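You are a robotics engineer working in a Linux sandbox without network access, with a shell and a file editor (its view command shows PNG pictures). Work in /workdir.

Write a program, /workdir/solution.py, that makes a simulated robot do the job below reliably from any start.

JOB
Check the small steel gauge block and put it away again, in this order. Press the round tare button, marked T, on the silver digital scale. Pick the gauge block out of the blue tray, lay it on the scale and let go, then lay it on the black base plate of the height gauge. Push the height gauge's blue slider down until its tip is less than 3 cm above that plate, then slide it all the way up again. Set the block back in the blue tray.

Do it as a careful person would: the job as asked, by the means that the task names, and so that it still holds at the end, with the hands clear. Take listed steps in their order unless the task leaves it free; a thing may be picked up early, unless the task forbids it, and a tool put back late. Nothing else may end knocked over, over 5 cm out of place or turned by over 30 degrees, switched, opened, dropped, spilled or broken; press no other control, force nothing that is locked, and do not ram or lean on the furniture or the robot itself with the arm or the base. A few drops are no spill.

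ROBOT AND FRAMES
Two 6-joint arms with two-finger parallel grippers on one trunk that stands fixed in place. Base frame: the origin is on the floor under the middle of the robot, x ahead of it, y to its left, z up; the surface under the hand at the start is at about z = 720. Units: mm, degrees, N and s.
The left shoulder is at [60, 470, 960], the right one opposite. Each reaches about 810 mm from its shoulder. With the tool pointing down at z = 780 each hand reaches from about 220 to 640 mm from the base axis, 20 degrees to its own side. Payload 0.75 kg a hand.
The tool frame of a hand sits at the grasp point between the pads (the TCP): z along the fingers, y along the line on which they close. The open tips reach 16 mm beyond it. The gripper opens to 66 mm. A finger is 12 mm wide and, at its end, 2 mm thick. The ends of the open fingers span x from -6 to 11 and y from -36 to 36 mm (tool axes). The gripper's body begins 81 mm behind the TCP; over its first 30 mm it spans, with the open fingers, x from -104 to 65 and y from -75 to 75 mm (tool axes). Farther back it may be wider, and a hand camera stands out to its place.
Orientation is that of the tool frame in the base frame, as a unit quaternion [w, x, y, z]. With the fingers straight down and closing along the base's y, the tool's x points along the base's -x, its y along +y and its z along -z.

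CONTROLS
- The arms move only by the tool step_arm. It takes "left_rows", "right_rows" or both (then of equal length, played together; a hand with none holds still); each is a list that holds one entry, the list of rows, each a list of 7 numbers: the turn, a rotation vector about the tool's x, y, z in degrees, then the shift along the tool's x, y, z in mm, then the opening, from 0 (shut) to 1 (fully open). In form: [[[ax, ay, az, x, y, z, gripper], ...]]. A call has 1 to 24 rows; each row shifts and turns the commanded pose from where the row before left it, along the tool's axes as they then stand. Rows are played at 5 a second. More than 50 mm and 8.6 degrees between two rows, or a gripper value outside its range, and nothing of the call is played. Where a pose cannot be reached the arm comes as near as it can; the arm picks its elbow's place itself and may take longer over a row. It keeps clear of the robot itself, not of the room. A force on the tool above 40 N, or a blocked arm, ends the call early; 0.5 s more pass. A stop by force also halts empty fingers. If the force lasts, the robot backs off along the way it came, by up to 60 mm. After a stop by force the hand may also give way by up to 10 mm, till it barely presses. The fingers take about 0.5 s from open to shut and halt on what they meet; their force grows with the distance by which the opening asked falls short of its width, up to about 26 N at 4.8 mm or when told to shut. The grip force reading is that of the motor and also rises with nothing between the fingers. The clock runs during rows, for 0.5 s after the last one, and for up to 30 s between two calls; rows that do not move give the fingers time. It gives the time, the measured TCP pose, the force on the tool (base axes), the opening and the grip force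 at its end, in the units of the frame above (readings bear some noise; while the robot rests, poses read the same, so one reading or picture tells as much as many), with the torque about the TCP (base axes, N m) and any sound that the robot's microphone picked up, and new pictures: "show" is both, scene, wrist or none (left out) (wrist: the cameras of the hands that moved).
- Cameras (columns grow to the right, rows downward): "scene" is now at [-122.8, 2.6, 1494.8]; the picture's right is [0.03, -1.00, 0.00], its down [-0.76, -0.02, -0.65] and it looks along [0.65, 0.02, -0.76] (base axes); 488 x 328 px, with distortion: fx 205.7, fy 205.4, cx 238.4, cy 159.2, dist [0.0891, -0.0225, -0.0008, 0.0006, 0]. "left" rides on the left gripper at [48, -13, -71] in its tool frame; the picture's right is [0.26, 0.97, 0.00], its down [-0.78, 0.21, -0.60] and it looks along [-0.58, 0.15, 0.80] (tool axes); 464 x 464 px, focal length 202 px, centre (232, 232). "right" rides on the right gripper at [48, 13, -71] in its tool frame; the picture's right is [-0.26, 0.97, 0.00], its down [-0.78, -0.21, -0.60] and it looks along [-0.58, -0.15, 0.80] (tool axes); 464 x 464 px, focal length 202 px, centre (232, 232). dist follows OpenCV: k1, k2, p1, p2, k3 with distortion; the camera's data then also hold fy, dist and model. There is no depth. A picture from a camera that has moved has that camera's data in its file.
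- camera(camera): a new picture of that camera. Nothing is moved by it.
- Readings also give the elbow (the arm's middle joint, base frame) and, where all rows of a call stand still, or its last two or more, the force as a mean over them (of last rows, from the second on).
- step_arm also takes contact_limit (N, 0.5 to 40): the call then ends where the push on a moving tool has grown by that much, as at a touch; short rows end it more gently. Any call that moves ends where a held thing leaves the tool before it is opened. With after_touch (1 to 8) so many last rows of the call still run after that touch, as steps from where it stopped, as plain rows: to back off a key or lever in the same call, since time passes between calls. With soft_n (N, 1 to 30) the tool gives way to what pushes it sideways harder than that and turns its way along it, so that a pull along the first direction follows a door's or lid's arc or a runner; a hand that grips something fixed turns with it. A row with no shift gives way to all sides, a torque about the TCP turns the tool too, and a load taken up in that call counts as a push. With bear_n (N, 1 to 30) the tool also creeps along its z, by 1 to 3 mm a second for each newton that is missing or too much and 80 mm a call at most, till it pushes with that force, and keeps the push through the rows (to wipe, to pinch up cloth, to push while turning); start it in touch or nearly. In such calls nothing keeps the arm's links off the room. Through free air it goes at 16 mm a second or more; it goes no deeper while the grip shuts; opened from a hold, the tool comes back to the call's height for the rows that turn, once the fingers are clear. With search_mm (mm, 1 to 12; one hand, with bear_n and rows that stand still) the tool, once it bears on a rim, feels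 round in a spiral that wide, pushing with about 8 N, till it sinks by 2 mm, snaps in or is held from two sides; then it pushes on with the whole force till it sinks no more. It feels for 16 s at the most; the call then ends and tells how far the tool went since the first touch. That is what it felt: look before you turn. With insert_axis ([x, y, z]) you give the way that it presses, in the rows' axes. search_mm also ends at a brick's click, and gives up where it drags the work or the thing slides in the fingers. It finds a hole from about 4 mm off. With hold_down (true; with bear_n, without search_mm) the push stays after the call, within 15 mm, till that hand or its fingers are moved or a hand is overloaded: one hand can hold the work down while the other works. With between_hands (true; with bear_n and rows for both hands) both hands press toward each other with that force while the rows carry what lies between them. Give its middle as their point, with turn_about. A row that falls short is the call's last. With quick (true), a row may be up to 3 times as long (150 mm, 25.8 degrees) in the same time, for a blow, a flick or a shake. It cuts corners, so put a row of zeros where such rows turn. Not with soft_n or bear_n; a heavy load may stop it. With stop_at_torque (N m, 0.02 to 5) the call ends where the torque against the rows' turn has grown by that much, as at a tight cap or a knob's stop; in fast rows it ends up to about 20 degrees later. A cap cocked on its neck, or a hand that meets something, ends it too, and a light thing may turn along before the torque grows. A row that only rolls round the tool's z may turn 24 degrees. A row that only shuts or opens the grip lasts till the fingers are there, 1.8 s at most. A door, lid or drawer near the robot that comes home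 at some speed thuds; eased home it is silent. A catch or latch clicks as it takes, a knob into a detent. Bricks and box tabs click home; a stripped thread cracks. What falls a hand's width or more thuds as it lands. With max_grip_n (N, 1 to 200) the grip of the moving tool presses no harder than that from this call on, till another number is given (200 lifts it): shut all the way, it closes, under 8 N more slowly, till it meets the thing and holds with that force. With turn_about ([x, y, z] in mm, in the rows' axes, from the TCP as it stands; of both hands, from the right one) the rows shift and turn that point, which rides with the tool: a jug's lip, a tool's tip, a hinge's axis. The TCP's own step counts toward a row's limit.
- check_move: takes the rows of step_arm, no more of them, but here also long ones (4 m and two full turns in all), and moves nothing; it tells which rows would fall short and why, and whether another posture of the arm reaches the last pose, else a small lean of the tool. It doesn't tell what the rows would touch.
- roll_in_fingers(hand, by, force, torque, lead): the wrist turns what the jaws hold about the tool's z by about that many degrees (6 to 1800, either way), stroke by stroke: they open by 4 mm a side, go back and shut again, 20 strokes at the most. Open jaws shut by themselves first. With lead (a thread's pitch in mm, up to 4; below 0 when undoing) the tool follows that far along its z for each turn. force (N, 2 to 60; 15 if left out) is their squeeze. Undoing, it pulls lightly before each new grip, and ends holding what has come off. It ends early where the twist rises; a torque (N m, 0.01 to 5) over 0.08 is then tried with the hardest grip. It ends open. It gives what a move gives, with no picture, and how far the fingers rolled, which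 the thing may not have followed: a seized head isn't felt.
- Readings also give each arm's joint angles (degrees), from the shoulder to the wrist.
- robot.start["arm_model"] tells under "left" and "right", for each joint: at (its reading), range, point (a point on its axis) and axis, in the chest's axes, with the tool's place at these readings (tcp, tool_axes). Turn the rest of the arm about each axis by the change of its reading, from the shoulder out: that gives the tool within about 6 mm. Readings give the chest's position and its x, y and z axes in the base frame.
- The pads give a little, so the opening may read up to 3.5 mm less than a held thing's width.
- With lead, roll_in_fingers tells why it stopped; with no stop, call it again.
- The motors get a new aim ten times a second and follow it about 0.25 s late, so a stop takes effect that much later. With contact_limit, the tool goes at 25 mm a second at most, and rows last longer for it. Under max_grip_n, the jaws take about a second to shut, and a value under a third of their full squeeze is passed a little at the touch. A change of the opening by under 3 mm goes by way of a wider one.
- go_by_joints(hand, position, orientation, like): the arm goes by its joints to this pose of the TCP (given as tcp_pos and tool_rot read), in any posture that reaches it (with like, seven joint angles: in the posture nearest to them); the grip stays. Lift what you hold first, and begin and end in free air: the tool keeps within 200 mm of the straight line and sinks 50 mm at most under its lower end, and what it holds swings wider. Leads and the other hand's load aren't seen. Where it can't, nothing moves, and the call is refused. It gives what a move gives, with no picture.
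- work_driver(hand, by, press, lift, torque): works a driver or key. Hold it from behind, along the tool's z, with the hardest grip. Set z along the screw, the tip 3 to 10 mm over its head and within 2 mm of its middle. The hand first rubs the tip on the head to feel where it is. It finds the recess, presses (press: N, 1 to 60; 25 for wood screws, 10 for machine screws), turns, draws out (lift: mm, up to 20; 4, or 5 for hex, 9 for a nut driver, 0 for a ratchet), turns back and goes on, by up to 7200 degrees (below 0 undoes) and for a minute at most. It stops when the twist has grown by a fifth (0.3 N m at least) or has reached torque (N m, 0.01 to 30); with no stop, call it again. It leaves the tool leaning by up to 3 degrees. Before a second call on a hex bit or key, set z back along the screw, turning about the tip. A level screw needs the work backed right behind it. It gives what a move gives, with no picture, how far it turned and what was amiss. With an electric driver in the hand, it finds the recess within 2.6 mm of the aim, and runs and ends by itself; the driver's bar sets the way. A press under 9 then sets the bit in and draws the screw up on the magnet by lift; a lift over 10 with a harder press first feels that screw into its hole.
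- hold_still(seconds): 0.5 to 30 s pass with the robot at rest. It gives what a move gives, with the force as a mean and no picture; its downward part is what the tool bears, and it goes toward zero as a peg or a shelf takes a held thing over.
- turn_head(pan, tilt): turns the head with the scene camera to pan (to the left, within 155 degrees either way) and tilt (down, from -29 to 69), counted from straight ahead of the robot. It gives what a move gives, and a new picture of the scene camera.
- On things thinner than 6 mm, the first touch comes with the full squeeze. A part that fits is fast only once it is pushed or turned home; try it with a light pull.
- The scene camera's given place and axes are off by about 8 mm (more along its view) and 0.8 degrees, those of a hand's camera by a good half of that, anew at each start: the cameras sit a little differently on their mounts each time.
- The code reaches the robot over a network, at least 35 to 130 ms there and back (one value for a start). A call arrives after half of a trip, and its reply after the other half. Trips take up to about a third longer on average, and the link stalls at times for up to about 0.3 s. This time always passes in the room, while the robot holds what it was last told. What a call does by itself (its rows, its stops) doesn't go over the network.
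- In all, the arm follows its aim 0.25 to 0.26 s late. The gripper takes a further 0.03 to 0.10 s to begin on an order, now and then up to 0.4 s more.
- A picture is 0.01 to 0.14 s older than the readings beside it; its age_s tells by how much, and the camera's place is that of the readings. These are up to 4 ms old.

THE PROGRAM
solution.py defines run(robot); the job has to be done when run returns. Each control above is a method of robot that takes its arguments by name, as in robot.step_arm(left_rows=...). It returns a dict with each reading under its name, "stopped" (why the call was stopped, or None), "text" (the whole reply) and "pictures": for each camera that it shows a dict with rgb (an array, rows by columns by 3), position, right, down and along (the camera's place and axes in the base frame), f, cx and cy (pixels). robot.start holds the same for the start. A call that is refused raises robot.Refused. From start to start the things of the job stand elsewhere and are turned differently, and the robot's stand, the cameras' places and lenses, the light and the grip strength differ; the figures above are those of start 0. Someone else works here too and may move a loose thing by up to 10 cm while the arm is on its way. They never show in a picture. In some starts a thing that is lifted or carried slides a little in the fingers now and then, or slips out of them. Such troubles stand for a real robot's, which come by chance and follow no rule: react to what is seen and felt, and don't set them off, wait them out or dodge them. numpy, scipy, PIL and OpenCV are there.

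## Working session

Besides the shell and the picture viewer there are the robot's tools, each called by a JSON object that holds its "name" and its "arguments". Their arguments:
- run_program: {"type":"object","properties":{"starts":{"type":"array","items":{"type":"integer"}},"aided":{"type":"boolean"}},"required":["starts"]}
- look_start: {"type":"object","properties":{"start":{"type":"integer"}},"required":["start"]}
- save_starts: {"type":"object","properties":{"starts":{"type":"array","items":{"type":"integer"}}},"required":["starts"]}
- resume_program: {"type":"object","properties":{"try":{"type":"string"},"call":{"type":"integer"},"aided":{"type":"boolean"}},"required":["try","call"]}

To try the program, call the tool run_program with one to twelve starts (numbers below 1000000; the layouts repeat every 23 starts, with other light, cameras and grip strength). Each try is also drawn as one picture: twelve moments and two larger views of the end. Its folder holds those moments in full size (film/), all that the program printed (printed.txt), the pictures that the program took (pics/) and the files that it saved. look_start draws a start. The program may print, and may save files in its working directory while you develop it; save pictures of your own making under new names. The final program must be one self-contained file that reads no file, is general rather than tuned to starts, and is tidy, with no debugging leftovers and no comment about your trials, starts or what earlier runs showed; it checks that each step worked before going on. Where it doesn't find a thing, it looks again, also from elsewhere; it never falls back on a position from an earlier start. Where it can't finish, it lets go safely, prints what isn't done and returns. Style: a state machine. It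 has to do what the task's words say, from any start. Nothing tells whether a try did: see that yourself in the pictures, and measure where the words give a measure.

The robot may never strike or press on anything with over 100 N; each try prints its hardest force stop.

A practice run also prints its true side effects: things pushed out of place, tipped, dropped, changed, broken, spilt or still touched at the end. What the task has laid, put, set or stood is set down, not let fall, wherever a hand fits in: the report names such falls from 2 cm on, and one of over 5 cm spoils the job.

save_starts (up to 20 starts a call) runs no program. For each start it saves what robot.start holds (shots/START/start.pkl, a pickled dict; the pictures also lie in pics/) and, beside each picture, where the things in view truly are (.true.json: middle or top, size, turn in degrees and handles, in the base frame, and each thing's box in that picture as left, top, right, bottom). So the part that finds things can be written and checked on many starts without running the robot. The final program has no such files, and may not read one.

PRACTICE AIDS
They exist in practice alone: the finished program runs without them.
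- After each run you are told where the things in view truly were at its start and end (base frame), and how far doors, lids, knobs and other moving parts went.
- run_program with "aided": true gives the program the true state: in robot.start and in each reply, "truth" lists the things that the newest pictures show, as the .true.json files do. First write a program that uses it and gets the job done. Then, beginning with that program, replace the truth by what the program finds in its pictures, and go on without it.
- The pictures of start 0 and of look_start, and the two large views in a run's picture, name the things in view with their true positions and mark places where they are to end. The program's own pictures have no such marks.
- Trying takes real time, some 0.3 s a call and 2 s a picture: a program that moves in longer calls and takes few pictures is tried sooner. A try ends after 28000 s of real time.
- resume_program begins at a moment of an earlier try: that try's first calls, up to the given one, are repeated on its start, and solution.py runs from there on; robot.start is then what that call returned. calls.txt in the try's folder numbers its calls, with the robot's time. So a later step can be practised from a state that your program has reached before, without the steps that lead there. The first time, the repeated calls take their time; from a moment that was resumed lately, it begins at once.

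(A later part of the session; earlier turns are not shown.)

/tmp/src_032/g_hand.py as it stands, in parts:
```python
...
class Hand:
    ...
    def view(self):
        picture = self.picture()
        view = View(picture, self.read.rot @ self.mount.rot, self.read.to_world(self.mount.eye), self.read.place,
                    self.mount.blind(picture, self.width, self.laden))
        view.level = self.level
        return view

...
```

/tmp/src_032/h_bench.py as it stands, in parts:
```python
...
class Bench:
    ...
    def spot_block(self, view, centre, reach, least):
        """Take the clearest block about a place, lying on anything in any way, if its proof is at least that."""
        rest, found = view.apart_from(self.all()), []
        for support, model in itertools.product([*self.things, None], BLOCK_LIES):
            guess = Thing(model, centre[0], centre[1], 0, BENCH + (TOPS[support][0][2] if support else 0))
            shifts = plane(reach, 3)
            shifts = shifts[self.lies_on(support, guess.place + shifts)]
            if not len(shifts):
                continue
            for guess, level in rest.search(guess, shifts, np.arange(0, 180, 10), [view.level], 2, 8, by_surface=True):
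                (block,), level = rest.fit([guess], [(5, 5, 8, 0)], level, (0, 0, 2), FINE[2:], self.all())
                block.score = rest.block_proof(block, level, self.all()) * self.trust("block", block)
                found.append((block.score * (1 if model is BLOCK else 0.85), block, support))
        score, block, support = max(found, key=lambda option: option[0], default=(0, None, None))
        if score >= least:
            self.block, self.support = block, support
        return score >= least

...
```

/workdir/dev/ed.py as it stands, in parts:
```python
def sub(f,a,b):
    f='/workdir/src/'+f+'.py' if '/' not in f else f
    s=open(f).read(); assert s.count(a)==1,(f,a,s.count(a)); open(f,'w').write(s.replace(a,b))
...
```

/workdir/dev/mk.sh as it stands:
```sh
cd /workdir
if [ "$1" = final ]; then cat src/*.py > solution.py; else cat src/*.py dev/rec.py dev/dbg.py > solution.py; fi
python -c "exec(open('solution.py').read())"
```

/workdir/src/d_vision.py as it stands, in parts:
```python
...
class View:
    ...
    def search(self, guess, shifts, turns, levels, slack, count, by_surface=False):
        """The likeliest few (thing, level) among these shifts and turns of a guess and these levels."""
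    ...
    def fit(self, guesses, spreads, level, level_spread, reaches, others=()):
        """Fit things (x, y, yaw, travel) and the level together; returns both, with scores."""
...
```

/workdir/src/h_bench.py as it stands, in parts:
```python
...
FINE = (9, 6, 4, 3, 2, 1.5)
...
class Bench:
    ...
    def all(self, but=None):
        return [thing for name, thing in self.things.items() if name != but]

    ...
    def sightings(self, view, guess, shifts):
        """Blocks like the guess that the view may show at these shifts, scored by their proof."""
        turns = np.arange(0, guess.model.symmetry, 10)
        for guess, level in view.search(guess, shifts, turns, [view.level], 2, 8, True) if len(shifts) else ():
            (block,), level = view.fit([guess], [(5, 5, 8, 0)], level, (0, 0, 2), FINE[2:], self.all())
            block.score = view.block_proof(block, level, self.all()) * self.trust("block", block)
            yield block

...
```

```bash
cd /workdir; python - <<'E'
import sys; sys.path.insert(0,'dev')
from ed import *
sub('h_bench','''        turns = np.arange(0, guess.model.symmetry, 10)
        for guess, level in view.search(guess, shifts, turns, [view.level], 2, 8, True) if len(shifts) else ():
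            (block,), level = view.fit([guess], [(5, 5, 8, 0)], level, (0, 0, 2), FINE[2:], self.all())
''','''        if not len(shifts):
            return
        turns = np.arange(0, guess.model.symmetry, 10)
        for rough, level in view.search(guess, shifts, turns, [view.level], 2, 8, by_surface=True):
            (block,), level = view.fit([rough], [(5, 5, 8, 0)], level, (0, 0, 2), FINE[2:], self.all())
''')
E
grep -n "def sightings" -A 12 src/h_bench.py; sh dev/mk.sh; cat dev/dbg.py | head -80; awk 'length>120' src/*.py; python -m pyflakes --version 2>&1 | head -1; cp -r src /tmp/src_036; ls runs
```

```text
139:    def sightings(self, view, guess, shifts):
140-        """Blocks like the guess that the view may show at these shifts, scored by their proof."""
141-        if not len(shifts):
142-            return
143-        turns = np.arange(0, guess.model.symmetry, 10)
144-        for rough, level in view.search(guess, shifts, turns, [view.level], 2, 8, by_surface=True):
145-            (block,), level = view.fit([rough], [(5, 5, 8, 0)], level, (0, 0, 2), FINE[2:], self.all())
146-            block.score = view.block_proof(block, level, self.all()) * self.trust("block", block)
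147-            yield block
148-
149-    def leaning_sightings(self, view, centre, shifts):
150-        """Blocks that may lean on a thing, each as the flat one that the fingers can take it for."""
151-        places = centre * (1, 1, 0) + BENCH * EZ + shifts
import sys as _sys
_N=[0]
def _wrap(cls,name,after):
    f=getattr(cls,name)
    def g(self,*a,**k):
        pre=(dict(self.things),self.block,self.support,a[0].level.copy()) if cls is Bench else None
        t0=_tm.process_time(); r=f(self,*a,**k); after(self,a,r,pre,_tm.process_time()-t0); return r
    setattr(cls,name,g)
_V=[]
def _enc(t): return None if t is None else ([k for k,m in list(MODELS.items())+list(enumerate(BLOCK_LIES+list(LEANING.values()))) if m is t.model][0],*t.place,t.yaw,t.travel)
def _shot(kind):
    def after(b,a,r,pre,dt):
        if kind=='tr' and a[1].model in BLOCK_LIES+list(LEANING.values()): return
        if kind=='sb' and not r and _sys._getframe(3).f_code.co_name=='g' and _sys._getframe(2).f_code.co_name=='find_block': return
        v=a[0]; _N[0]+=1; tag=f'{_N[0]:02d}{kind}'
        t={'sv':lambda:b.things[a[1]],'tr':lambda:r,'sl':lambda:b.things['gauge'],'fb':lambda:b.block,'sb':lambda:b.block,'ov':lambda:r}[kind]()
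        ok=bool(r) if isinstance(r,(bool,np.bool_)) else r is not None
        say(' ',tag,'OK' if ok else 'FAIL',*((_enc(t)[0],t.score,t.seen,t.place,t.yaw,t.travel) if t and ok else ()),'lv',v.level,b.support if kind in('fb','sb') else '',f'{dt:.1f}s')
        things=b.all()+[b.block]
        if kind=='tr' and r: things=[x for x in things if x is not a[1]]+[r]
        if kind=='ov': things=[r]
        _draw(v,things,tag)
        _V.append(dict(tag=tag,rgb=v.rgb,f=v.f,centre=v.centre,rot=v.rot,eye=v.eye,pivot=v.pivot,clear=np.packbits(v.clear),level=pre[3],things={k:_enc(t) for k,t in pre[0].items()},block=_enc(pre[1]),support=pre[2],
            args=[_enc(x) if isinstance(x,Thing) else x for x in a[1:]],result=_enc(t) if ok else None,level_after=v.level,call=len(_R.log)-1))
    return after
for _n,_k in (('survey','sv'),('track','tr'),('measure_slider','sl'),('find_block','fb'),('spot_block','sb'),('overview','ov')): _wrap(Bench,_n,_shot(_k))
def _st(h,a,r,pre,dt):
    R=h.reply; s=h.side; x=[l for l in R['text'].split('\n') if not l.startswith(('t:','left_','right_','chest','head','left joints','right joints','stops so far'))]
    say(f'   #{len(_R.log)-1}',s[0],R['t'],len(a[0]),h.pose.place,'miss',(h.pose.place-a[0][-1].place) if a[0] else '','F',R[s+'_contact_force'],'w',h.width,R[s+'_finger_force'],'j',R[s+'_joint angles'][1],*[l[:130] for l in x])
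_wrap(Hand,'follow',_st)
for _n in ('find','tare','pick','drag','lay','check','tip','slide_down','slide_up','clear','recover','seek_block'):
    def _mk(n):
        f=getattr(Job,n)
        def g(self):
            say('==',n,self.step,'call',len(_R.log)-1)
            try: return f(self)
            except Trouble as e: say('!!',str(e)); raise
        setattr(Job,n,g)
    _mk(_n)
for _n in ('plan_press','plan_pull','plan_fork'):
    def _mk(n):
        f=globals()[n]
        def g(*a):
            t0=_tm.process_time(); r=f(*a); say(' ',n,r[0].side,*r[1:],f'{_tm.process_time()-t0:.1f}s'); return r
        globals()[n]=g
    _mk(_n)
_best=Carries.best
def _g(c,b):
    r=_best(c,b)
    if b is c.bench.block: say('  carry',r[0],r[1] and r[1].side,*r[2:])
    return r
Carries.best=_g
_sink=Hand.sink
def _f(h,goal,*a,**k):
    r=_sink(h,goal,*a,**k); say('  sink',r,'miss',h.pose.place-goal.place); return r
Hand.sink=_f
_cp=changed_places
def changed_places(before,after,centre):
    r=list(_cp(before,after,centre)); _N[0]+=1; say('  %02dch'%_N[0],centre,'->',*r)
    old, new = (view.channels[0] - np.median(view.channels[0]) for view in (before, after))
    change = cv2.GaussianBlur(np.maximum(np.maximum(new - cv2.dilate(old, None), cv2.erode(old, None) - new), 0),(0,0),1.5)
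    im=cv2.resize(np.vstack([after.rgb[:,:,::-1],np.dstack([np.clip(change*2500,0,255).astype(np.uint8)]*3)]),None,fx=2,fy=2)
    for i,p in enumerate(r):
        u=after.pixels(p)
        for dy in(0,after.height): cv2.circle(im,(int(u[0]*2),int((u[1]+dy)*2)),16,[(0,255,0),(0,255,255),(0,0,255)][i],1)
    cv2.imwrite('%02dch.jpg'%_N[0],im); _pk.dump([(dict(rgb=v.rgb,f=v.f,cx=v.centre[0]+.5,cy=v.centre[1]+.5),v.rot,v.eye,v.clear) for v in(before,after)]+[centre],open('%02dch.pkl'%_N[0],'wb'))
    return r
def run(robot):
    global _R
    _R=Rec(robot)
    try: Job(_R).run()
    finally:
        for n,k,r in _R.log[1:]: r.pop('pictures',None)
        _R.dump(); _pk.dump(_V,open('views.pkl','wb'))
python3.13: No module named pyflakes
003_start0
004_start1
004_start10
004_start14
004_start2
004_start20
004_start3
004_start31
004_start36
004_start39
004_start5
004_start6
004_start7
005_start0
005_start1
005_start5
006_start0
006_start10
006_start14
006_start5
007_start14
008_start14
009_start14
010_start14
011_start14
012_start14
013_start0
013_start14
013_start2
013_start20
013_start5
013_start7
014_start0
014_start14
014_start2
014_start20
014_start5
014_start7
015_start0
015_start1
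015_start10
015_start11
015_start12
015_start3
015_start4
015_start6
015_start8
015_start9
016_start13
016_start15
016_start16
016_start17
016_start18
016_start19
016_start21
016_start22
016_start3
016_start9
017_start18
017_start21
017_start3
017_start40
017_start41
017_start42
017_start43
017_start44
017_start45
017_start46
017_start47
017_start9
018_start0
018_start3
019_start1
019_start10
019_start13
019_start14
019_start18
019_start3
019_start5
019_start7
020_start48
020_start49
020_start50
020_start51
020_start52
020_start53
020_start54
020_start55
020_start56
020_start57
020_start58
020_start59
021_start16
021_start21
021_start47
021_start49
021_start51
021_start52
021_start53
021_start56
022_start47
022_start49
022_start60
022_start61
022_start62
022_start63
022_start64
022_start65
022_start66
022_start67
022_start68
022_start69
023_start65
024_start66
025_start0
025_start18
025_start20
025_start5
026_start70
026_start71
026_start72
026_start73
026_start74
026_start75
026_start76
026_start77
026_start78
026_start79
026_start80
026_start81
027_start82
027_start83
027_start84
027_start85
027_start86
027_start87
027_start88
027_start89
027_start90
027_start91
027_start92
027_start93
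028_start64
028_start71
028_start72
028_start74
028_start76
028_start77
028_start79
028_start81
028_start82
028_start83
028_start86
028_start91
029_start100
029_start101
029_start102
029_start103
029_start104
029_start105
029_start94
029_start95
029_start96
029_start97
029_start98
029_start99
030_start0
030_start1
030_start12
030_start16
030_start20
030_start4
030_start5
030_start8
031_start0
031_start1
031_start16
031_start4
031_start5
031_start8
032_start10
032_start11
032_start14
032_start15
032_start17
032_start19
032_start2
032_start21
032_start22
032_start3
032_start6
032_start9
033_start15
033_start19
033_start2
033_start3
033_start6
033_start9
034_start0
034_start11
034_start15
034_start19
034_start2
034_start21
034_start3
034_start9
035_start0
035_start14
035_start15
035_start2
035_start21
035_start9
```

{"name": "run_program", "arguments": {"starts": [106,107,108,109,110,111,112,113,114,115,116,117]}}

```text
start 106: the program ran to its end; ended at 480 s after 315 calls; force stops 0; side effects: none; picture: runs/036_start106/film.png
truly, at the start (base frame, mm): digital scale tare button middle [245.0, -156.0, 739.0], slid to -0.0 (shut 0.0, open 2.0); gauge block middle [387.0, 34.0, 728.0], turned -135.0 degrees; digital scale pan top [358.0, -191.0, 738.0], turned -135.0 degrees; height gauge plate top [577.0, -14.0, 760.0], turned -135.0 degrees; gauge slider middle [636.0, -78.0, 908.0], slid to 1.5 (shut 0.0, open 90.0); parts tray top [387.0, 34.0, 724.0], turned -45.0 degrees; digital scale middle [345.0, -178.0, 729.0], turned -135.0 degrees; parts tray middle [387.0, 34.0, 737.0], turned -45.0 degrees; aluminium blank middle [398.0, -380.0, 732.0], turned -132.0 degrees; chip brush middle [575.0, -238.0, 728.0], turned -129.0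 degrees
truly, at the end (base frame, mm): gauge block middle [568.0, -5.0, 764.0], turned -44.0 degrees; digital scale pan top [358.0, -191.0, 738.0], turned -135.0 degrees; height gauge plate top [577.0, -14.0, 760.0], turned -135.0 degrees; gauge slider middle [636.0, -78.0, 831.0], slid to 78.4 (shut 0.0, open 90.0); parts tray top [388.0, 34.0, 724.0], turned -45.0 degrees; milled part middle [317.0, -546.0, 732.0], turned -139.0 degrees; aluminium blank middle [398.0, -380.0, 732.0], turned -132.0 degrees
truly, parts that move: digital scale tare button slides from 0 (shut) to 2 (open) mm: -0 at the start, -0 to 2 on the way, -0 at the end; gauge slider slides from 0 (shut) to 90 (open) mm: 1.5 at the start, 1.5 to 78.4 on the way, 78.4 at the end
Could not push the slider down: the slider did not show.
Could not push the slider down: the slider did not show.
Could not push the slider down: the slider did not show.
Could not push the slider down: the slider did not show.
Could not push the slider down: the slider did not show.
Could not push the slider down: the slider did not show.
Could not push the slider down: the slider did not show.
Could not push the slider down: the slider did not show.
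Could not push the slider down: the slider did not show.
Could not push the slider down: the slider did not show.
Not done: push the slider down; slide the slider up; set the block back in the tray; take the hands away.

start 107: the program ran to its end; ended at 284 s after 165 calls; force stops 0; side effects: none; picture: runs/036_start107/film.png
truly, at the start (base frame, mm): digital scale tare button middle [384.0, -34.0, 739.0], slid to -0.0 (shut 0.0, open 2.0); gauge block middle [350.0, 201.0, 728.0], turned -90.0 degrees; digital scale pan top [488.0, 21.0, 738.0], turned -90.0 degrees; height gauge plate top [518.0, 301.0, 760.0], turned -90.0 degrees; gauge slider middle [605.0, 298.0, 908.0], slid to 1.5 (shut 0.0, open 90.0); parts tray top [350.0, 201.0, 724.0], turned 0.0 degrees; parts tray middle [350.0, 201.0, 737.0], turned 0.0 degrees
truly, at the end (base frame, mm): digital scale tare button middle [384.0, -34.0, 739.0], slid to -0.0 (shut 0.0, open 2.0); gauge block middle [367.0, 207.0, 728.0], turned -90.0 degrees; digital scale pan top [488.0, 21.0, 738.0], turned -90.0 degrees; height gauge plate top [518.0, 301.0, 760.0], turned -90.0 degrees; gauge slider middle [605.0, 298.0, 909.0], slid to 0.0 (shut 0.0, open 90.0); parts tray top [350.0, 201.0, 724.0], turned 0.0 degrees
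truly, parts that move: digital scale tare button slides from 0 (shut) to 2 (open) mm: -0 at the start, -0 to 2 on the way, -0 at the end; gauge slider slides from 0 (shut) to 90 (open) mm: 1.5 at the start, -0 to 73.5 on the way, 0 at the end
The job is done.

start 108: the program ran to its end; ended at 349 s after 211 calls; force stops 0; side effects: none; picture: runs/036_start108/film.png
truly, at the start (base frame, mm): digital scale tare button middle [250.0, -151.0, 739.0], slid to -0.0 (shut 0.0, open 2.0); gauge block middle [392.0, 39.0, 728.0], turned -135.0 degrees; digital scale pan top [363.0, -186.0, 738.0], turned -135.0 degrees; height gauge plate top [582.0, -9.0, 760.0], turned -135.0 degrees; gauge slider middle [641.0, -73.0, 908.0], slid to 1.5 (shut 0.0, open 90.0); parts tray top [392.0, 39.0, 724.0], turned -45.0 degrees; digital scale middle [350.0, -173.0, 729.0], turned -135.0 degrees; parts tray middle [392.0, 39.0, 737.0], turned -45.0 degrees; aluminium blank middle [403.0, -375.0, 732.0], turned -132.0 degrees; chip brush middle [580.0, -233.0, 728.0], turned -129.0 degrees
truly, at the end (base frame, mm): digital scale tare button middle [251.0, -151.0, 739.0], slid to -0.0 (shut 0.0, open 2.0); gauge block middle [390.0, 35.0, 728.0], turned -135.0 degrees; digital scale pan top [363.0, -186.0, 738.0], turned -135.0 degrees; height gauge plate top [582.0, -9.0, 760.0], turned -135.0 degrees; gauge slider middle [642.0, -73.0, 909.0], slid to 0.1 (shut 0.0, open 90.0); parts tray top [393.0, 38.0, 724.0], turned -45.0 degrees; milled part middle [322.0, -541.0, 732.0], turned -139.0 degrees; aluminium blank middle [403.0, -375.0, 732.0], turned -132.0 degrees
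truly, parts that move: digital scale tare button slides from 0 (shut) to 2 (open) mm: -0 at the start, -0 to 2 on the way, -0 at the end; gauge slider slides from 0 (shut) to 90 (open) mm: 1.5 at the start, -0 to 74.3 on the way, 0.1 at the end
Could not push the slider down: the slider did not show.
Could not pick up the block: something holds the fingers up.
The job is done.

start 109: the program ran to its end; ended at 277 s after 165 calls; force stops 0; side effects: none; picture: runs/036_start109/film.png
truly, at the start (base frame, mm): digital scale tare button middle [334.0, -166.0, 739.0], slid to -0.0 (shut 0.0, open 2.0); gauge block middle [300.0, 69.0, 728.0], turned -90.0 degrees; digital scale pan top [438.0, -111.0, 738.0], turned -90.0 degrees; height gauge plate top [468.0, 169.0, 760.0], turned -90.0 degrees; gauge slider middle [555.0, 166.0, 908.0], slid to 1.5 (shut 0.0, open 90.0); parts tray top [300.0, 69.0, 724.0], turned 0.0 degrees; parts tray middle [300.0, 69.0, 737.0], turned 0.0 degrees; digital scale middle [420.0, -111.0, 729.0], turned -90.0 degrees; height gauge middle [495.0, 169.0, 858.0], turned -90.0 degrees
truly, at the end (base frame, mm): digital scale tare button middle [334.0, -166.0, 739.0], slid to -0.0 (shut 0.0, open 2.0); gauge block middle [342.0, 81.0, 728.0], turned 107.0 degrees; digital scale pan top [438.0, -111.0, 738.0], turned -90.0 degrees; height gauge plate top [468.0, 169.0, 760.0], turned -90.0 degrees; gauge slider middle [555.0, 166.0, 909.0], slid to 0.1 (shut 0.0, open 90.0); parts tray top [298.0, 66.0, 724.0], turned 0.0 degrees; wiping cloth middle [505.0, 580.0, 730.0], turned -87.0 degrees
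truly, parts that move: digital scale tare button slides from 0 (shut) to 2 (open) mm: -0 at the start, -0 to 2 on the way, -0 at the end; gauge slider slides from 0 (shut) to 90 (open) mm: 1.5 at the start, -0 to 74.9 on the way, 0.1 at the end
The job is done.

start 110: the program ran to its end; ended at 277 s after 158 calls; force stops 0; side effects: none; picture: runs/036_start110/film.png
truly, at the start (base frame, mm): digital scale tare button middle [384.0, -141.0, 739.0], slid to -0.0 (shut 0.0, open 2.0); gauge block middle [350.0, 94.0, 728.0], turned -90.0 degrees; digital scale pan top [488.0, -86.0, 738.0], turned -90.0 degrees; height gauge plate top [518.0, 194.0, 760.0], turned -90.0 degrees; gauge slider middle [605.0, 191.0, 908.0], slid to 1.5 (shut 0.0, open 90.0); parts tray top [350.0, 94.0, 724.0], turned 0.0 degrees; parts tray middle [350.0, 94.0, 737.0], turned 0.0 degrees; digital scale middle [470.0, -86.0, 729.0], turned -90.0 degrees; height gauge middle [545.0, 194.0, 858.0], turned -90.0 degrees
truly, at the end (base frame, mm): digital scale tare button middle [384.0, -141.0, 739.0], slid to -0.0 (shut 0.0, open 2.0); gauge block middle [350.0, 93.0, 728.0], turned -90.0 degrees; digital scale pan top [488.0, -86.0, 738.0], turned -90.0 degrees; height gauge plate top [518.0, 194.0, 760.0], turned -90.0 degrees; gauge slider middle [605.0, 191.0, 909.0], slid to 0.0 (shut 0.0, open 90.0); parts tray top [350.0, 94.0, 724.0], turned 0.0 degrees; milled part middle [306.0, 873.0, 1007.0], turned -90.0 degrees; milled part middle [186.0, 873.0, 976.0], turned -90.0 degrees
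truly, parts that move: digital scale tare button slides from 0 (shut) to 2 (open) mm: -0 at the start, -0 to 2 on the way, -0 at the end; gauge slider slides from 0 (shut) to 90 (open) mm: 1.5 at the start, -0 to 73.3 on the way, 0 at the end
The job is done.

start 111: the program ran to its end; ended at 357 s after 196 calls; force stops 0; side effects: none; picture: runs/036_start111/film.png
truly, at the start (base frame, mm): gauge block middle [350.0, 270.0, 728.0], turned -90.0 degrees; digital scale pan top [488.0, 90.0, 738.0], turned -90.0 degrees; height gauge plate top [518.0, 370.0, 760.0], turned -90.0 degrees; gauge slider middle [605.0, 367.0, 908.0], slid to 1.5 (shut 0.0, open 90.0); parts tray top [350.0, 270.0, 724.0], turned 0.0 degrees; height gauge middle [545.0, 370.0, 858.0], turned -90.0 degrees; parts tray middle [350.0, 270.0, 737.0], turned 0.0 degrees; wiping cloth middle [555.0, 580.0, 730.0], turned -87.0 degrees
truly, at the end (base frame, mm): gauge block middle [348.0, 268.0, 728.0], turned 91.0 degrees; digital scale pan top [488.0, 90.0, 738.0], turned -90.0 degrees; height gauge plate top [518.0, 370.0, 760.0], turned -90.0 degrees; gauge slider middle [605.0, 367.0, 909.0], slid to 0.1 (shut 0.0, open 90.0); parts tray top [350.0, 270.0, 724.0], turned 0.0 degrees; parts tray middle [350.0, 270.0, 737.0], turned 0.0 degrees
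truly, parts that move: gauge slider slides from 0 (shut) to 90 (open) mm: 1.5 at the start, -0 to 74.9 on the way, 0.1 at the end; digital scale tare button slides from 0 (shut) to 2 (open) mm: -0 at the start, -0 to 2 on the way, -0 at the end
Could not pick up the block: the block slipped out of the fingers.
Could not pick up the block: the block slipped out of the fingers.
The job is done.

start 112: the program ran to its end; ended at 332 s after 175 calls; force stops 0; side effects: none; picture: runs/036_start112/film.png
truly, at the start (base frame, mm): digital scale tare button middle [324.0, -35.0, 739.0], slid to -0.0 (shut 0.0, open 2.0); gauge block middle [290.0, 200.0, 728.0], turned -90.0 degrees; digital scale pan top [428.0, 20.0, 738.0], turned -90.0 degrees; height gauge plate top [458.0, 300.0, 760.0], turned -90.0 degrees; gauge slider middle [545.0, 297.0, 908.0], slid to 1.5 (shut 0.0, open 90.0); parts tray top [290.0, 200.0, 724.0], turned 0.0 degrees; digital scale middle [410.0, 20.0, 729.0], turned -90.0 degrees; parts tray middle [290.0, 200.0, 737.0], turned 0.0 degrees; height gauge middle [485.0, 300.0, 858.0], turned -90.0 degrees
truly, at the end (base frame, mm): gauge block middle [291.0, 198.0, 728.0], turned -90.0 degrees; digital scale pan top [428.0, 20.0, 738.0], turned -90.0 degrees; height gauge plate top [458.0, 300.0, 760.0], turned -90.0 degrees; gauge slider middle [545.0, 297.0, 909.0], slid to 0.0 (shut 0.0, open 90.0); parts tray top [290.0, 200.0, 724.0], turned 0.0 degrees; height gauge middle [485.0, 300.0, 858.0], turned -90.0 degrees
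truly, parts that move: digital scale tare button slides from 0 (shut) to 2 (open) mm: -0 at the start, -0 to 2 on the way, -0 at the end; gauge slider slides from 0 (shut) to 90 (open) mm: 1.5 at the start, -0 to 76.6 on the way, 0 at the end
Could not pick up the block: the block slipped out of the fingers.
The job is done.

start 113: the program ran to its end; ended at 278 s after 165 calls; force stops 0; side effects: none; picture: runs/036_start113/film.png
truly, at the start (base frame, mm): digital scale tare button middle [375.0, -35.0, 739.0], slid to -0.0 (shut 0.0, open 2.0); gauge block middle [341.0, 200.0, 728.0], turned -90.0 degrees; digital scale pan top [479.0, 20.0, 738.0], turned -90.0 degrees; height gauge plate top [509.0, 300.0, 760.0], turned -90.0 degrees; gauge slider middle [596.0, 297.0, 908.0], slid to 1.5 (shut 0.0, open 90.0); parts tray top [341.0, 200.0, 724.0], turned 0.0 degrees; digital scale middle [461.0, 20.0, 729.0], turned -90.0 degrees; parts tray middle [341.0, 200.0, 737.0], turned 0.0 degrees
truly, at the end (base frame, mm): gauge block middle [341.0, 200.0, 728.0], turned -90.0 degrees; digital scale pan top [479.0, 20.0, 738.0], turned -90.0 degrees; height gauge plate top [509.0, 300.0, 760.0], turned -90.0 degrees; gauge slider middle [596.0, 297.0, 909.0], slid to 0.1 (shut 0.0, open 90.0); parts tray top [340.0, 200.0, 724.0], turned 0.0 degrees; wiping cloth middle [505.0, 580.0, 730.0], turned -87.0 degrees
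truly, parts that move: digital scale tare button slides from 0 (shut) to 2 (open) mm: -0 at the start, -0 to 2 on the way, -0 at the end; gauge slider slides from 0 (shut) to 90 (open) mm: 1.5 at the start, -0 to 77.8 on the way, 0.1 at the end
The job is done.

start 114: the program ran to its end; ended at 277 s after 164 calls; force stops 0; side effects: none; picture: runs/036_start114/film.png
truly, at the start (base frame, mm): digital scale tare button middle [334.0, -85.0, 739.0], slid to -0.0 (shut 0.0, open 2.0); gauge block middle [300.0, 150.0, 728.0], turned -90.0 degrees; digital scale pan top [438.0, -30.0, 738.0], turned -90.0 degrees; height gauge plate top [468.0, 250.0, 760.0], turned -90.0 degrees; gauge slider middle [555.0, 247.0, 908.0], slid to 1.5 (shut 0.0, open 90.0); parts tray top [300.0, 150.0, 724.0], turned 0.0 degrees; digital scale middle [420.0, -30.0, 729.0], turned -90.0 degrees; parts tray middle [300.0, 150.0, 737.0], turned 0.0 degrees; height gauge middle [495.0, 250.0, 858.0], turned -90.0 degrees
truly, at the end (base frame, mm): digital scale tare button middle [334.0, -85.0, 739.0], slid to -0.0 (shut 0.0, open 2.0); gauge block middle [299.0, 149.0, 728.0], turned -91.0 degrees; digital scale pan top [438.0, -30.0, 738.0], turned -90.0 degrees; height gauge plate top [468.0, 250.0, 760.0], turned -90.0 degrees; gauge slider middle [555.0, 247.0, 909.0], slid to 0.1 (shut 0.0, open 90.0); parts tray top [300.0, 150.0, 724.0], turned 0.0 degrees
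truly, parts that move: digital scale tare button slides from 0 (shut) to 2 (open) mm: -0 at the start, -0 to 2 on the way, -0 at the end; gauge slider slides from 0 (shut) to 90 (open) mm: 1.5 at the start, -0 to 74.3 on the way, 0.1 at the end
The job is done.

start 115: the program ran to its end; ended at 290 s after 165 calls; force stops 0; side effects: none; picture: runs/036_start115/film.png
truly, at the start (base frame, mm): digital scale tare button middle [432.0, -85.0, 739.0], slid to -0.0 (shut 0.0, open 2.0); gauge block middle [398.0, 150.0, 728.0], turned -90.0 degrees; digital scale pan top [536.0, -30.0, 738.0], turned -90.0 degrees; height gauge plate top [566.0, 250.0, 760.0], turned -90.0 degrees; gauge slider middle [653.0, 247.0, 908.0], slid to 1.5 (shut 0.0, open 90.0); parts tray top [398.0, 150.0, 724.0], turned 0.0 degrees; parts tray middle [398.0, 150.0, 737.0], turned 0.0 degrees; digital scale middle [518.0, -30.0, 729.0], turned -90.0 degrees
truly, at the end (base frame, mm): digital scale tare button middle [432.0, -85.0, 739.0], slid to -0.0 (shut 0.0, open 2.0); gauge block middle [388.0, 151.0, 728.0], turned -91.0 degrees; digital scale pan top [536.0, -30.0, 738.0], turned -90.0 degrees; height gauge plate top [566.0, 250.0, 760.0], turned -90.0 degrees; gauge slider middle [653.0, 247.0, 909.0], slid to 0.1 (shut 0.0, open 90.0); parts tray top [398.0, 150.0, 724.0], turned 0.0 degrees; milled part middle [306.0, 873.0, 1007.0], turned -90.0 degrees
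truly, parts that move: digital scale tare button slides from 0 (shut) to 2 (open) mm: -0 at the start, -0 to 2 on the way, -0 at the end; gauge slider slides from 0 (shut) to 90 (open) mm: 1.5 at the start, -0 to 77.4 on the way, 0.1 at the end
The job is done.

start 116: the program ran to its end; ended at 285 s after 159 calls; force stops 0; side effects: none; picture: runs/036_start116/film.png
truly, at the start (base frame, mm): digital scale tare button middle [334.0, -150.0, 739.0], slid to -0.0 (shut 0.0, open 2.0); gauge block middle [300.0, 85.0, 728.0], turned -90.0 degrees; digital scale pan top [438.0, -95.0, 738.0], turned -90.0 degrees; height gauge plate top [468.0, 185.0, 760.0], turned -90.0 degrees; gauge slider middle [555.0, 182.0, 908.0], slid to 1.5 (shut 0.0, open 90.0); parts tray top [300.0, 85.0, 724.0], turned 0.0 degrees; parts tray middle [300.0, 85.0, 737.0], turned 0.0 degrees; digital scale middle [420.0, -95.0, 729.0], turned -90.0 degrees; height gauge middle [495.0, 185.0, 858.0], turned -90.0 degrees
truly, at the end (base frame, mm): digital scale tare button middle [334.0, -150.0, 739.0], slid to -0.0 (shut 0.0, open 2.0); gauge block middle [301.0, 85.0, 728.0], turned -90.0 degrees; digital scale pan top [438.0, -95.0, 738.0], turned -90.0 degrees; height gauge plate top [468.0, 185.0, 760.0], turned -90.0 degrees; gauge slider middle [555.0, 182.0, 909.0], slid to 0.1 (shut 0.0, open 90.0); parts tray top [300.0, 85.0, 724.0], turned 0.0 degrees; wiping cloth middle [505.0, 580.0, 730.0], turned -87.0 degrees
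truly, parts that move: digital scale tare button slides from 0 (shut) to 2 (open) mm: -0 at the start, -0 to 2 on the way, -0 at the end; gauge slider slides from 0 (shut) to 90 (open) mm: 1.5 at the start, -0 to 72.4 on the way, 0.1 at the end
The job is done.

start 117: the program ran to its end; ended at 278 s after 160 calls; force stops 0; side effects: none; picture: runs/036_start117/film.png
truly, at the start (base frame, mm): digital scale tare button middle [450.0, -35.0, 739.0], slid to -0.0 (shut 0.0, open 2.0); gauge block middle [416.0, 200.0, 728.0], turned -90.0 degrees; digital scale pan top [554.0, 20.0, 738.0], turned -90.0 degrees; height gauge plate top [584.0, 300.0, 760.0], turned -90.0 degrees; gauge slider middle [671.0, 297.0, 908.0], slid to 1.5 (shut 0.0, open 90.0); parts tray top [416.0, 200.0, 724.0], turned 0.0 degrees; digital scale middle [536.0, 20.0, 729.0], turned -90.0 degrees; parts tray middle [416.0, 200.0, 737.0], turned 0.0 degrees
truly, at the end (base frame, mm): digital scale tare button middle [450.0, -35.0, 739.0], slid to -0.0 (shut 0.0, open 2.0); gauge block middle [421.0, 199.0, 728.0], turned -91.0 degrees; digital scale pan top [554.0, 20.0, 738.0], turned -90.0 degrees; height gauge plate top [584.0, 300.0, 760.0], turned -90.0 degrees; gauge slider middle [671.0, 297.0, 909.0], slid to 0.7 (shut 0.0, open 90.0); parts tray top [416.0, 200.0, 724.0], turned 0.0 degrees
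truly, parts that move: digital scale tare button slides from 0 (shut) to 2 (open) mm: -0 at the start, -0 to 2 on the way, -0 at the end; gauge slider slides from 0 (shut) to 90 (open) mm: 1.5 at the start, -0 to 73.5 on the way, 0.7 at the end
The job is done.
```

```bash
cd /workdir; grep -n "slide_down" runs/036_start106/trace.txt | head; awk '/== slide_down/{c++} c>=1 && c<=3' runs/036_start106/trace.txt | cut -c1-220; ls runs/036_start106 | head -100
```

```text
133:== slide_down 4 call 92
170:== slide_down 4 call 118
200:== slide_down 4 call 139
237:== slide_down 4 call 167
267:== slide_down 4 call 188
297:== slide_down 4 call 209
327:== slide_down 4 call 230
357:== slide_down 4 call 251
387:== slide_down 4 call 272
417:== slide_down 4 call 293
== slide_down 4 call 92
  plan_fork right Fork(bearing=40, tilt=70, roll=-90) 1.0s
   #93 l 183.5 13 [327.4, 476.4, 1116.4] miss [-2.6, 6.4, -3.6] F [1.0, -0.4, -9.6] w 65.9 0.1 j -15.8
   #94 r 187.5 16 [479.6, -101.9, 964.4] miss [-2.6, -5.4, 5.8] F [-7.8, -14.3, 2.0] w 65.9 0.1 j 28.3
   #95 r 188.3 0 [479.7, -101.6, 964.6] miss  F [-7.7, -12.1, 3.3] w 65.9 0.0 j 28.3
  25sv OK gauge 0.53 0.58 [621.0, -70.8, 720.0] -50.1 1.41 lv [0.1, -0.4, 7.8]  0.6s
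  plan_fork right Fork(bearing=40, tilt=70, roll=-90) 1.0s
   #96 r 191.1 2 [492.8, -121.0, 958.7] miss [-0.3, 3.2, 0.5] F [-8.9, -15.1, 2.6] w 65.9 0.1 j 30.5
   #97 r 191.8 0 [493.0, -120.9, 958.9] miss  F [-9.0, -13.6, 2.0] w 65.9 0.0 j 30.6
  26sv OK gauge 0.5 0.58 [619.1, -69.7, 720.0] -49.99 0.5 lv [0.0, -0.1, 9.6]  0.7s
   #98 r 193.3 0 [493.2, -120.8, 961.0] miss  F [-7.6, -12.5, 1.7] w 65.9 0.1 j 30.6
  27sl OK gauge 0.5 0.59 [620.0, -69.2, 720.0] -50.36 0.47 lv [0.1, -0.3, 9.1]  0.7s
   #99 r 195.4 3 [555.1, -135.7, 932.3] miss [-1.5, -1.9, -2.8] F [-12.0, -12.2, 4.5] w 50.0 0.2 j 38.4
   #100 r 196.2 0 [555.2, -135.6, 932.5] miss  F [-13.0, -12.8, 4.2] w 50.0 0.3 j 38.5
  28sl OK gauge 0.48 0.49 [619.1, -63.8, 720.0] -49.73 0.55 lv [0.0, -0.3, 6.2]  0.6s
   #101 r 197.8 1 [579.4, -133.5, 926.4] miss [0.8, -0.6, -0.5] F [-12.1, -12.0, 2.8] w 50.0 0.1 j 41.1
   #102 r 198.5 0 [579.6, -133.3, 926.5] miss  F [-10.6, -11.1, 3.1] w 50.0 0.1 j 41.1
  29sl OK gauge 0.45 0.42 [619.6, -61.6, 720.0] -50.18 1.13 lv [-0.3, -0.6, 5.7]  0.8s
   #103 r 200.7 3 [601.4, -133.8, 918.8] miss [0.6, 0.6, 0.7] F [-14.4, -14.1, 3.6] w 50.0 0.1 j 44.6
   #104 r 201.9 2 [611.9, -135.2, 913.7] miss [0.0, 1.2, -0.3] F [-16.4, -13.9, 3.7] w 50.0 0.0 j 46.3
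   #105 r 203.4 0 [612.1, -135.1, 913.8] miss  F [-9.9, -9.7, 3.4] w 29.9 0.0 j 46.3
   #106 r 204.8 3 [612.6, -134.6, 899.2] miss [0.7, 1.8, 4.0] F [-12.3, -11.5, 5.8] w 30.4 0.8 j 48.1
   #107 r 206.4 4 [613.2, -134.5, 882.2] miss [1.3, 1.9, 5.8] F [3.9, 5.1, 5.2] w 30.4 0.6 j 49.9
   #108 r 207.9 4 [611.1, -137.0, 855.2] miss [-0.8, -0.6, -2.4] F [-6.2, -6.6, 6.3] w 30.4 0.4 j 52.6
   #109 r 209.3 3 [609.9, -138.3, 834.8] miss [-2.0, -1.9, -4.0] F [-12.4, -12.4, 8.1] w 30.4 1.1 j 54.8
   #110 r 210.3 1 [611.6, -138.2, 835.4] miss [-0.3, -1.8, -3.4] F [-14.4, -13.9, 7.3] w 30.2 0.1 j 55.0
   #111 r 211.8 0 [612.0, -137.9, 836.0] miss  F [-12.6, -12.5, 6.0] w 66.1 0.1 j 55.0
   #112 r 212.6 0 [612.1, -137.8, 836.1] miss  F [-10.8, -11.4, 5.9] w 66.1 0.0 j 55.1
  30sl FAIL lv [-0.3, -0.6, 5.7]  0.5s
!! the slider did not show
== recover 4 call 112
   #113 r 214.6 0 [612.3, -137.7, 836.3] miss  F [-9.0, -9.5, 5.5] w 66.1 0.1 j 55.1
   #114 r 215.7 2 [607.1, -136.1, 833.5] miss [1.7, -0.9, -10.0] F [10.8, 8.5, -3.5] w 66.1 0.1 j 55.1
   #115 r 216.9 2 [597.2, -134.9, 836.2] miss [-0.8, -1.0, -10.1] F [15.8, 13.6, -10.9] w 66.1 0.0 j 53.6
   #116 r 218.0 2 [589.4, -133.1, 848.3] miss [-0.3, -0.7, -1.0] F [14.9, 14.6, -9.4] w 66.1 0.0 j 51.5
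   #117 r 219.2 2 [578.2, -129.8, 854.8] miss [-0.4, 0.6, 1.4] F [14.4, 13.7, -8.1] w 66.1 0.2 j 49.9
   #118 r 220.6 3 [556.9, -126.9, 862.5] miss [0.5, -0.5, 0.9] F [13.2, 13.7, -9.6] w 66.1 0.1 j 47.2
== slide_down 4 call 118
  plan_fork right Fork(bearing=40, tilt=70, roll=-90) 0.9s
   #119 r 222.6 2 [491.8, -113.3, 887.5] miss [0.1, 1.5, 1.9] F [9.9, 14.9, -8.6] w 66.1 0.1 j 40.0
   #120 r 223.4 0 [491.7, -113.5, 887.6] miss  F [8.5, 10.0, -7.9] w 66.1 0.1 j 39.9
  31sv OK gauge 0.53 0.61 [622.1, -69.4, 720.0] -51.09 77.31 lv [0.5, 1.2, 9.2]  0.6s
   #121 r 224.7 0 [491.6, -113.6, 891.3] miss  F [6.9, 10.4, -7.0] w 66.1 0.0 j 39.9
  32sl OK gauge 0.55 0.61 [622.1, -69.5, 720.0] -51.15 77.54 lv [0.6, 1.3, 9.7]  0.5s
   #122 r 226.8 4 [555.6, -134.1, 874.6] miss [-2.2, -0.9, 16.5] F [-12.5, -12.8, 5.9] w 49.7 0.1 j 46.2
   #123 r 227.8 1 [558.4, -132.0, 858.9] miss [0.6, 1.2, 0.8] F [-12.1, -13.0, 6.6] w 49.7 0.1 j 48.7
   #124 r 228.6 0 [558.6, -131.9, 859.0] miss  F [-11.8, -11.9, 6.1] w 49.7 0.0 j 48.8
  33sl OK gauge 0.51 0.45 [621.3, -63.5, 720.0] -50.54 77.86 lv [-0.0, 1.2, 4.3]  0.7s
   #125 r 230.3 1 [578.7, -133.6, 847.3] miss [-1.2, -1.5, -2.2] F [-13.6, -11.4, 7.7] w 49.7 0.0 j 51.2
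   #126 r 231.1 0 [578.8, -133.5, 847.4] miss  F [-12.3, -11.8, 6.1] w 49.7 0.0 j 51.2
  34sl OK gauge 0.47 0.39 [620.9, -62.1, 720.0] -50.2 78.79 lv [-0.1, 0.7, 2.7]  0.6s
   #127 r 233.2 3 [603.4, -133.5, 841.0] miss [1.4, 1.4, 0.6] F [-13.6, -13.6, 6.8] w 49.7 0.0 j 53.7
   #128 r 234.4 2 [611.6, -136.9, 835.8] miss [-1.5, 0.0, -0.5] F [-14.3, -12.5, 7.3] w 49.7 0.0 j 55.0
   #129 r 236.0 0 [612.8, -136.4, 835.6] miss  F [-14.3, -14.7, 6.7] w 30.0 0.0 j 55.4
   #130 r 236.9 1 [613.2, -135.6, 836.4] miss [0.1, 1.3, -2.4] F [-3.7, -3.7, 3.3] w 30.0 0.1 j 55.4
   #131 r 237.9 1 [613.2, -136.1, 836.0] miss [0.1, 0.8, -2.8] F [7.9, 8.9, -2.5] w 30.0 0.1 j 55.4
   #132 r 239.5 0 [612.9, -136.9, 834.9] miss  F [-3.3, -3.3, 0.7] w 66.1 0.0 j 55.4
   #133 r 240.2 0 [613.0, -137.0, 835.0] miss  F [-2.3, -2.1, 0.0] w 66.1 0.0 j 55.4
  35sl FAIL lv [-0.1, 0.7, 2.7]  0.6s
!! the slider did not show
== recover 4 call 133
   #134 r 242.2 0 [613.1, -137.1, 835.2] miss  F [-2.2, -1.9, 0.7] w 66.1 0.0 j 55.4
   #135 r 243.4 1 [607.6, -139.3, 828.0] miss [0.9, -3.6, -10.7] F [14.2, 13.4, -8.6] w 66.1 0.0 j 55.3
   #136 r 244.8 3 [597.7, -133.7, 836.9] miss [-1.6, 0.7, -4.5] F [14.9, 15.7, -10.4] w 66.1 0.1 j 53.7
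   #137 r 245.9 2 [591.6, -133.2, 846.1] miss [0.7, -0.3, 1.6] F [14.8, 13.5, -10.8] w 66.1 0.1 j 52.1
   #138 r 247.1 2 [580.6, -130.5, 848.8] miss [0.8, 0.4, 0.2] F [13.7, 13.9, -10.3] w 66.1 0.1 j 50.7
   #139 r 248.7 4 [557.8, -126.3, 858.3] miss [0.2, 0.6, 1.5] F [13.1, 14.0, -10.2] w 66.1 0.0 j 47.9
== slide_down 4 call 139
  plan_fork right Fork(bearing=40, tilt=70, roll=-90) 0.9s
   #140 r 250.8 2 [494.2, -114.9, 882.6] miss [1.3, 0.4, 1.8] F [10.5, 14.6, -8.8] w 66.1 0.0 j 40.8
   #141 r 251.5 0 [493.5, -115.1, 882.5] miss  F [10.8, 13.3, -9.1] w 66.1 0.0 j 40.7
  36sv OK gauge 0.53 0.61 [621.6, -69.5, 720.0] -50.51 77.94 lv [0.4, 1.1, 7.4]  0.5s
   #142 r 252.9 0 [493.3, -115.2, 887.3] miss  F [9.5, 12.7, -8.4] w 66.1 0.1 j 40.7
  37sl OK gauge 0.53 0.61 [621.4, -69.5, 720.0] -50.48 77.99 lv [0.4, 1.1, 7.5]  0.6s
   #143 r 254.8 3 [554.7, -135.3, 872.7] miss [-3.1, -1.3, 15.1] F [-12.1, -12.1, 5.4] w 50.2 0.1 j 45.6
   #144 r 255.8 1 [557.8, -132.4, 858.3] miss [-0.0, 1.6, 0.7] F [-12.4, -12.9, 7.0] w 50.2 0.1 j 48.0
   #145 r 256.6 0 [557.9, -132.3, 858.4] miss  F [-11.2, -12.7, 5.5] w 50.2 0.1 j 48.0
  38sl OK gauge 0.54 0.46 [619.8, -64.3, 720.0] -49.43 78.21 lv [-0.3, 1.0, 3.1]  0.5s
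   #146 r 258.1 1 [579.6, -135.5, 849.1] miss [-0.1, -1.8, -0.1] F [-12.7, -13.8, 6.4] w 50.2 0.1 j 49.8
   #147 r 258.8 0 [579.7, -135.4, 849.2] miss  F [-11.6, -11.2, 6.0] w 50.2 0.0 j 49.9
  39sl OK gauge 0.46 0.39 [620.2, -62.3, 720.0] -50.25 78.74 lv [-0.4, 1.1, 2.9]  0.5s
   #148 r 260.8 3 [602.3, -132.6, 840.2] miss [1.0, 2.4, -0.2] F [-14.0, -12.3, 6.8] w 50.2 0.1 j 54.2
   #149 r 261.7 1 [603.7, -133.2, 840.0] miss [2.4, 1.8, -0.4] F [6.3, 6.0, 1.2] w 50.2 0.0 j 54.2
   #150 r 262.7 1 [600.7, -136.1, 834.4] miss [-0.6, -1.1, -6.0] F [9.2, 7.9, -3.4] w 50.2 0.0 j 54.2
   #151 r 263.6 1 [599.8, -138.6, 832.9] miss [-1.5, -3.6, -7.5] F [-3.3, -4.3, -2.5] w 50.2 0.0 j 54.2
   #152 r 264.8 2 [600.2, -136.0, 835.2] miss [-1.1, -1.0, -5.2] F [4.4, 3.2, -6.2] w 50.2 0.0 j 54.2
   #153 r 265.8 1 [600.0, -135.7, 835.7] miss [-1.3, -0.7, -4.7] F [0.5, -1.3, -6.3] w 50.2 0.2 j 54.2
   #154 r 266.9 2 [612.4, -134.0, 848.8] miss [0.0, 3.0, 12.5] F [-10.5, -7.9, -1.0] w 50.2 0.1 j 54.2
   #155 r 268.1 2 [614.7, -133.6, 849.1] miss [2.3, 3.4, 12.8] F [-2.6, -1.4, 4.1] w 50.2 0.0 j 54.2
   #156 r 269.2 2 [614.3, -135.9, 839.1] miss [1.9, 1.1, 2.8] F [0.1, 0.4, 3.5] w 50.2 0.1 j 55.1
   #157 r 270.6 0 [613.8, -137.3, 836.3] miss  F [-6.1, -6.3, 5.8] w 30.0 0.0 j 55.3
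   #158 r 271.6 1 [613.3, -138.0, 835.7] miss [0.9, -1.0, -3.0] F [6.7, 6.2, 0.7] w 30.0 0.0 j 55.3
   #159 r 272.5 1 [612.0, -137.3, 835.2] miss [-0.4, -0.3, -3.5] F [9.1, 6.6, -1.3] w 30.0 0.1 j 55.3
   #160 r 274.1 0 [611.3, -137.7, 834.1] miss  F [4.7, 3.4, -1.1] w 65.8 0.1 j 55.3
   #161 r 274.8 0 [611.2, -137.8, 834.1] miss  F [4.2, 3.4, -0.7] w 65.8 0.0 j 55.3
  40sl FAIL lv [-0.4, 1.1, 2.9]  0.5s
!! the slider did not show
== recover 4 call 161
   #162 r 276.7 0 [611.1, -137.8, 833.9] miss  F [3.8, 2.6, -0.7] w 65.8 0.0 j 55.3
   #163 r 277.7 1 [605.8, -137.0, 830.5] miss [-0.1, -1.1, -8.2] F [13.1, 10.6, -6.5] w 65.8 0.1 j 55.3
   #164 r 278.9 2 [598.1, -135.6, 834.7] miss [-0.4, -1.1, -6.7] F [14.9, 15.3, -9.9] w 65.8 0.0 j 54.0
   #165 r 280.0 2 [590.3, -132.0, 845.6] miss [0.1, 1.0, 1.1] F [14.0, 14.7, -10.3] w 65.8 0.0 j 52.2
   #166 r 281.2 2 [578.9, -131.0, 849.0] miss [-0.2, 0.0, 0.4] F [14.2, 14.9, -10.3] w 65.8 0.1 j 50.6
   #167 r 282.5 3 [558.0, -126.9, 857.4] miss [1.1, 0.1, 0.6] F [13.2, 13.8, -9.6] w 65.8 0.0 j 48.1
01ov.jpg
02ov.jpg
03ov.jpg
04sv.jpg
05tr.jpg
06tr.jpg
07sv.jpg
08sb.jpg
09sv.jpg
10fb.jpg
11fb.jpg
12fb.jpg
13sv.jpg
14tr.jpg
15sv.jpg
16fb.jpg
17sv.jpg
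18fb.jpg
19fb.jpg
20fb.jpg
21sv.jpg
22tr.jpg
23sv.jpg
24fb.jpg
25sv.jpg
26sv.jpg
27sl.jpg
28sl.jpg
29sl.jpg
30sl.jpg
31sv.jpg
32sl.jpg
33sl.jpg
34sl.jpg
35sl.jpg
36sv.jpg
37sl.jpg
38sl.jpg
39sl.jpg
40sl.jpg
41sv.jpg
42sl.jpg
43sl.jpg
44sl.jpg
45sl.jpg
46sv.jpg
47sl.jpg
48sl.jpg
49sl.jpg
50sl.jpg
51sv.jpg
52sl.jpg
53sl.jpg
54sl.jpg
55sl.jpg
56sv.jpg
57sl.jpg
58sl.jpg
59sl.jpg
60sl.jpg
61sv.jpg
62sl.jpg
63sl.jpg
64sl.jpg
65sl.jpg
66sv.jpg
67sl.jpg
68sl.jpg
69sl.jpg
70sl.jpg
71sv.jpg
72sl.jpg
73sl.jpg
74sl.jpg
75sl.jpg
calls.txt
film
film.png
log.pkl
pics
printed.txt
solution.py
trace.txt
views.pkl
```

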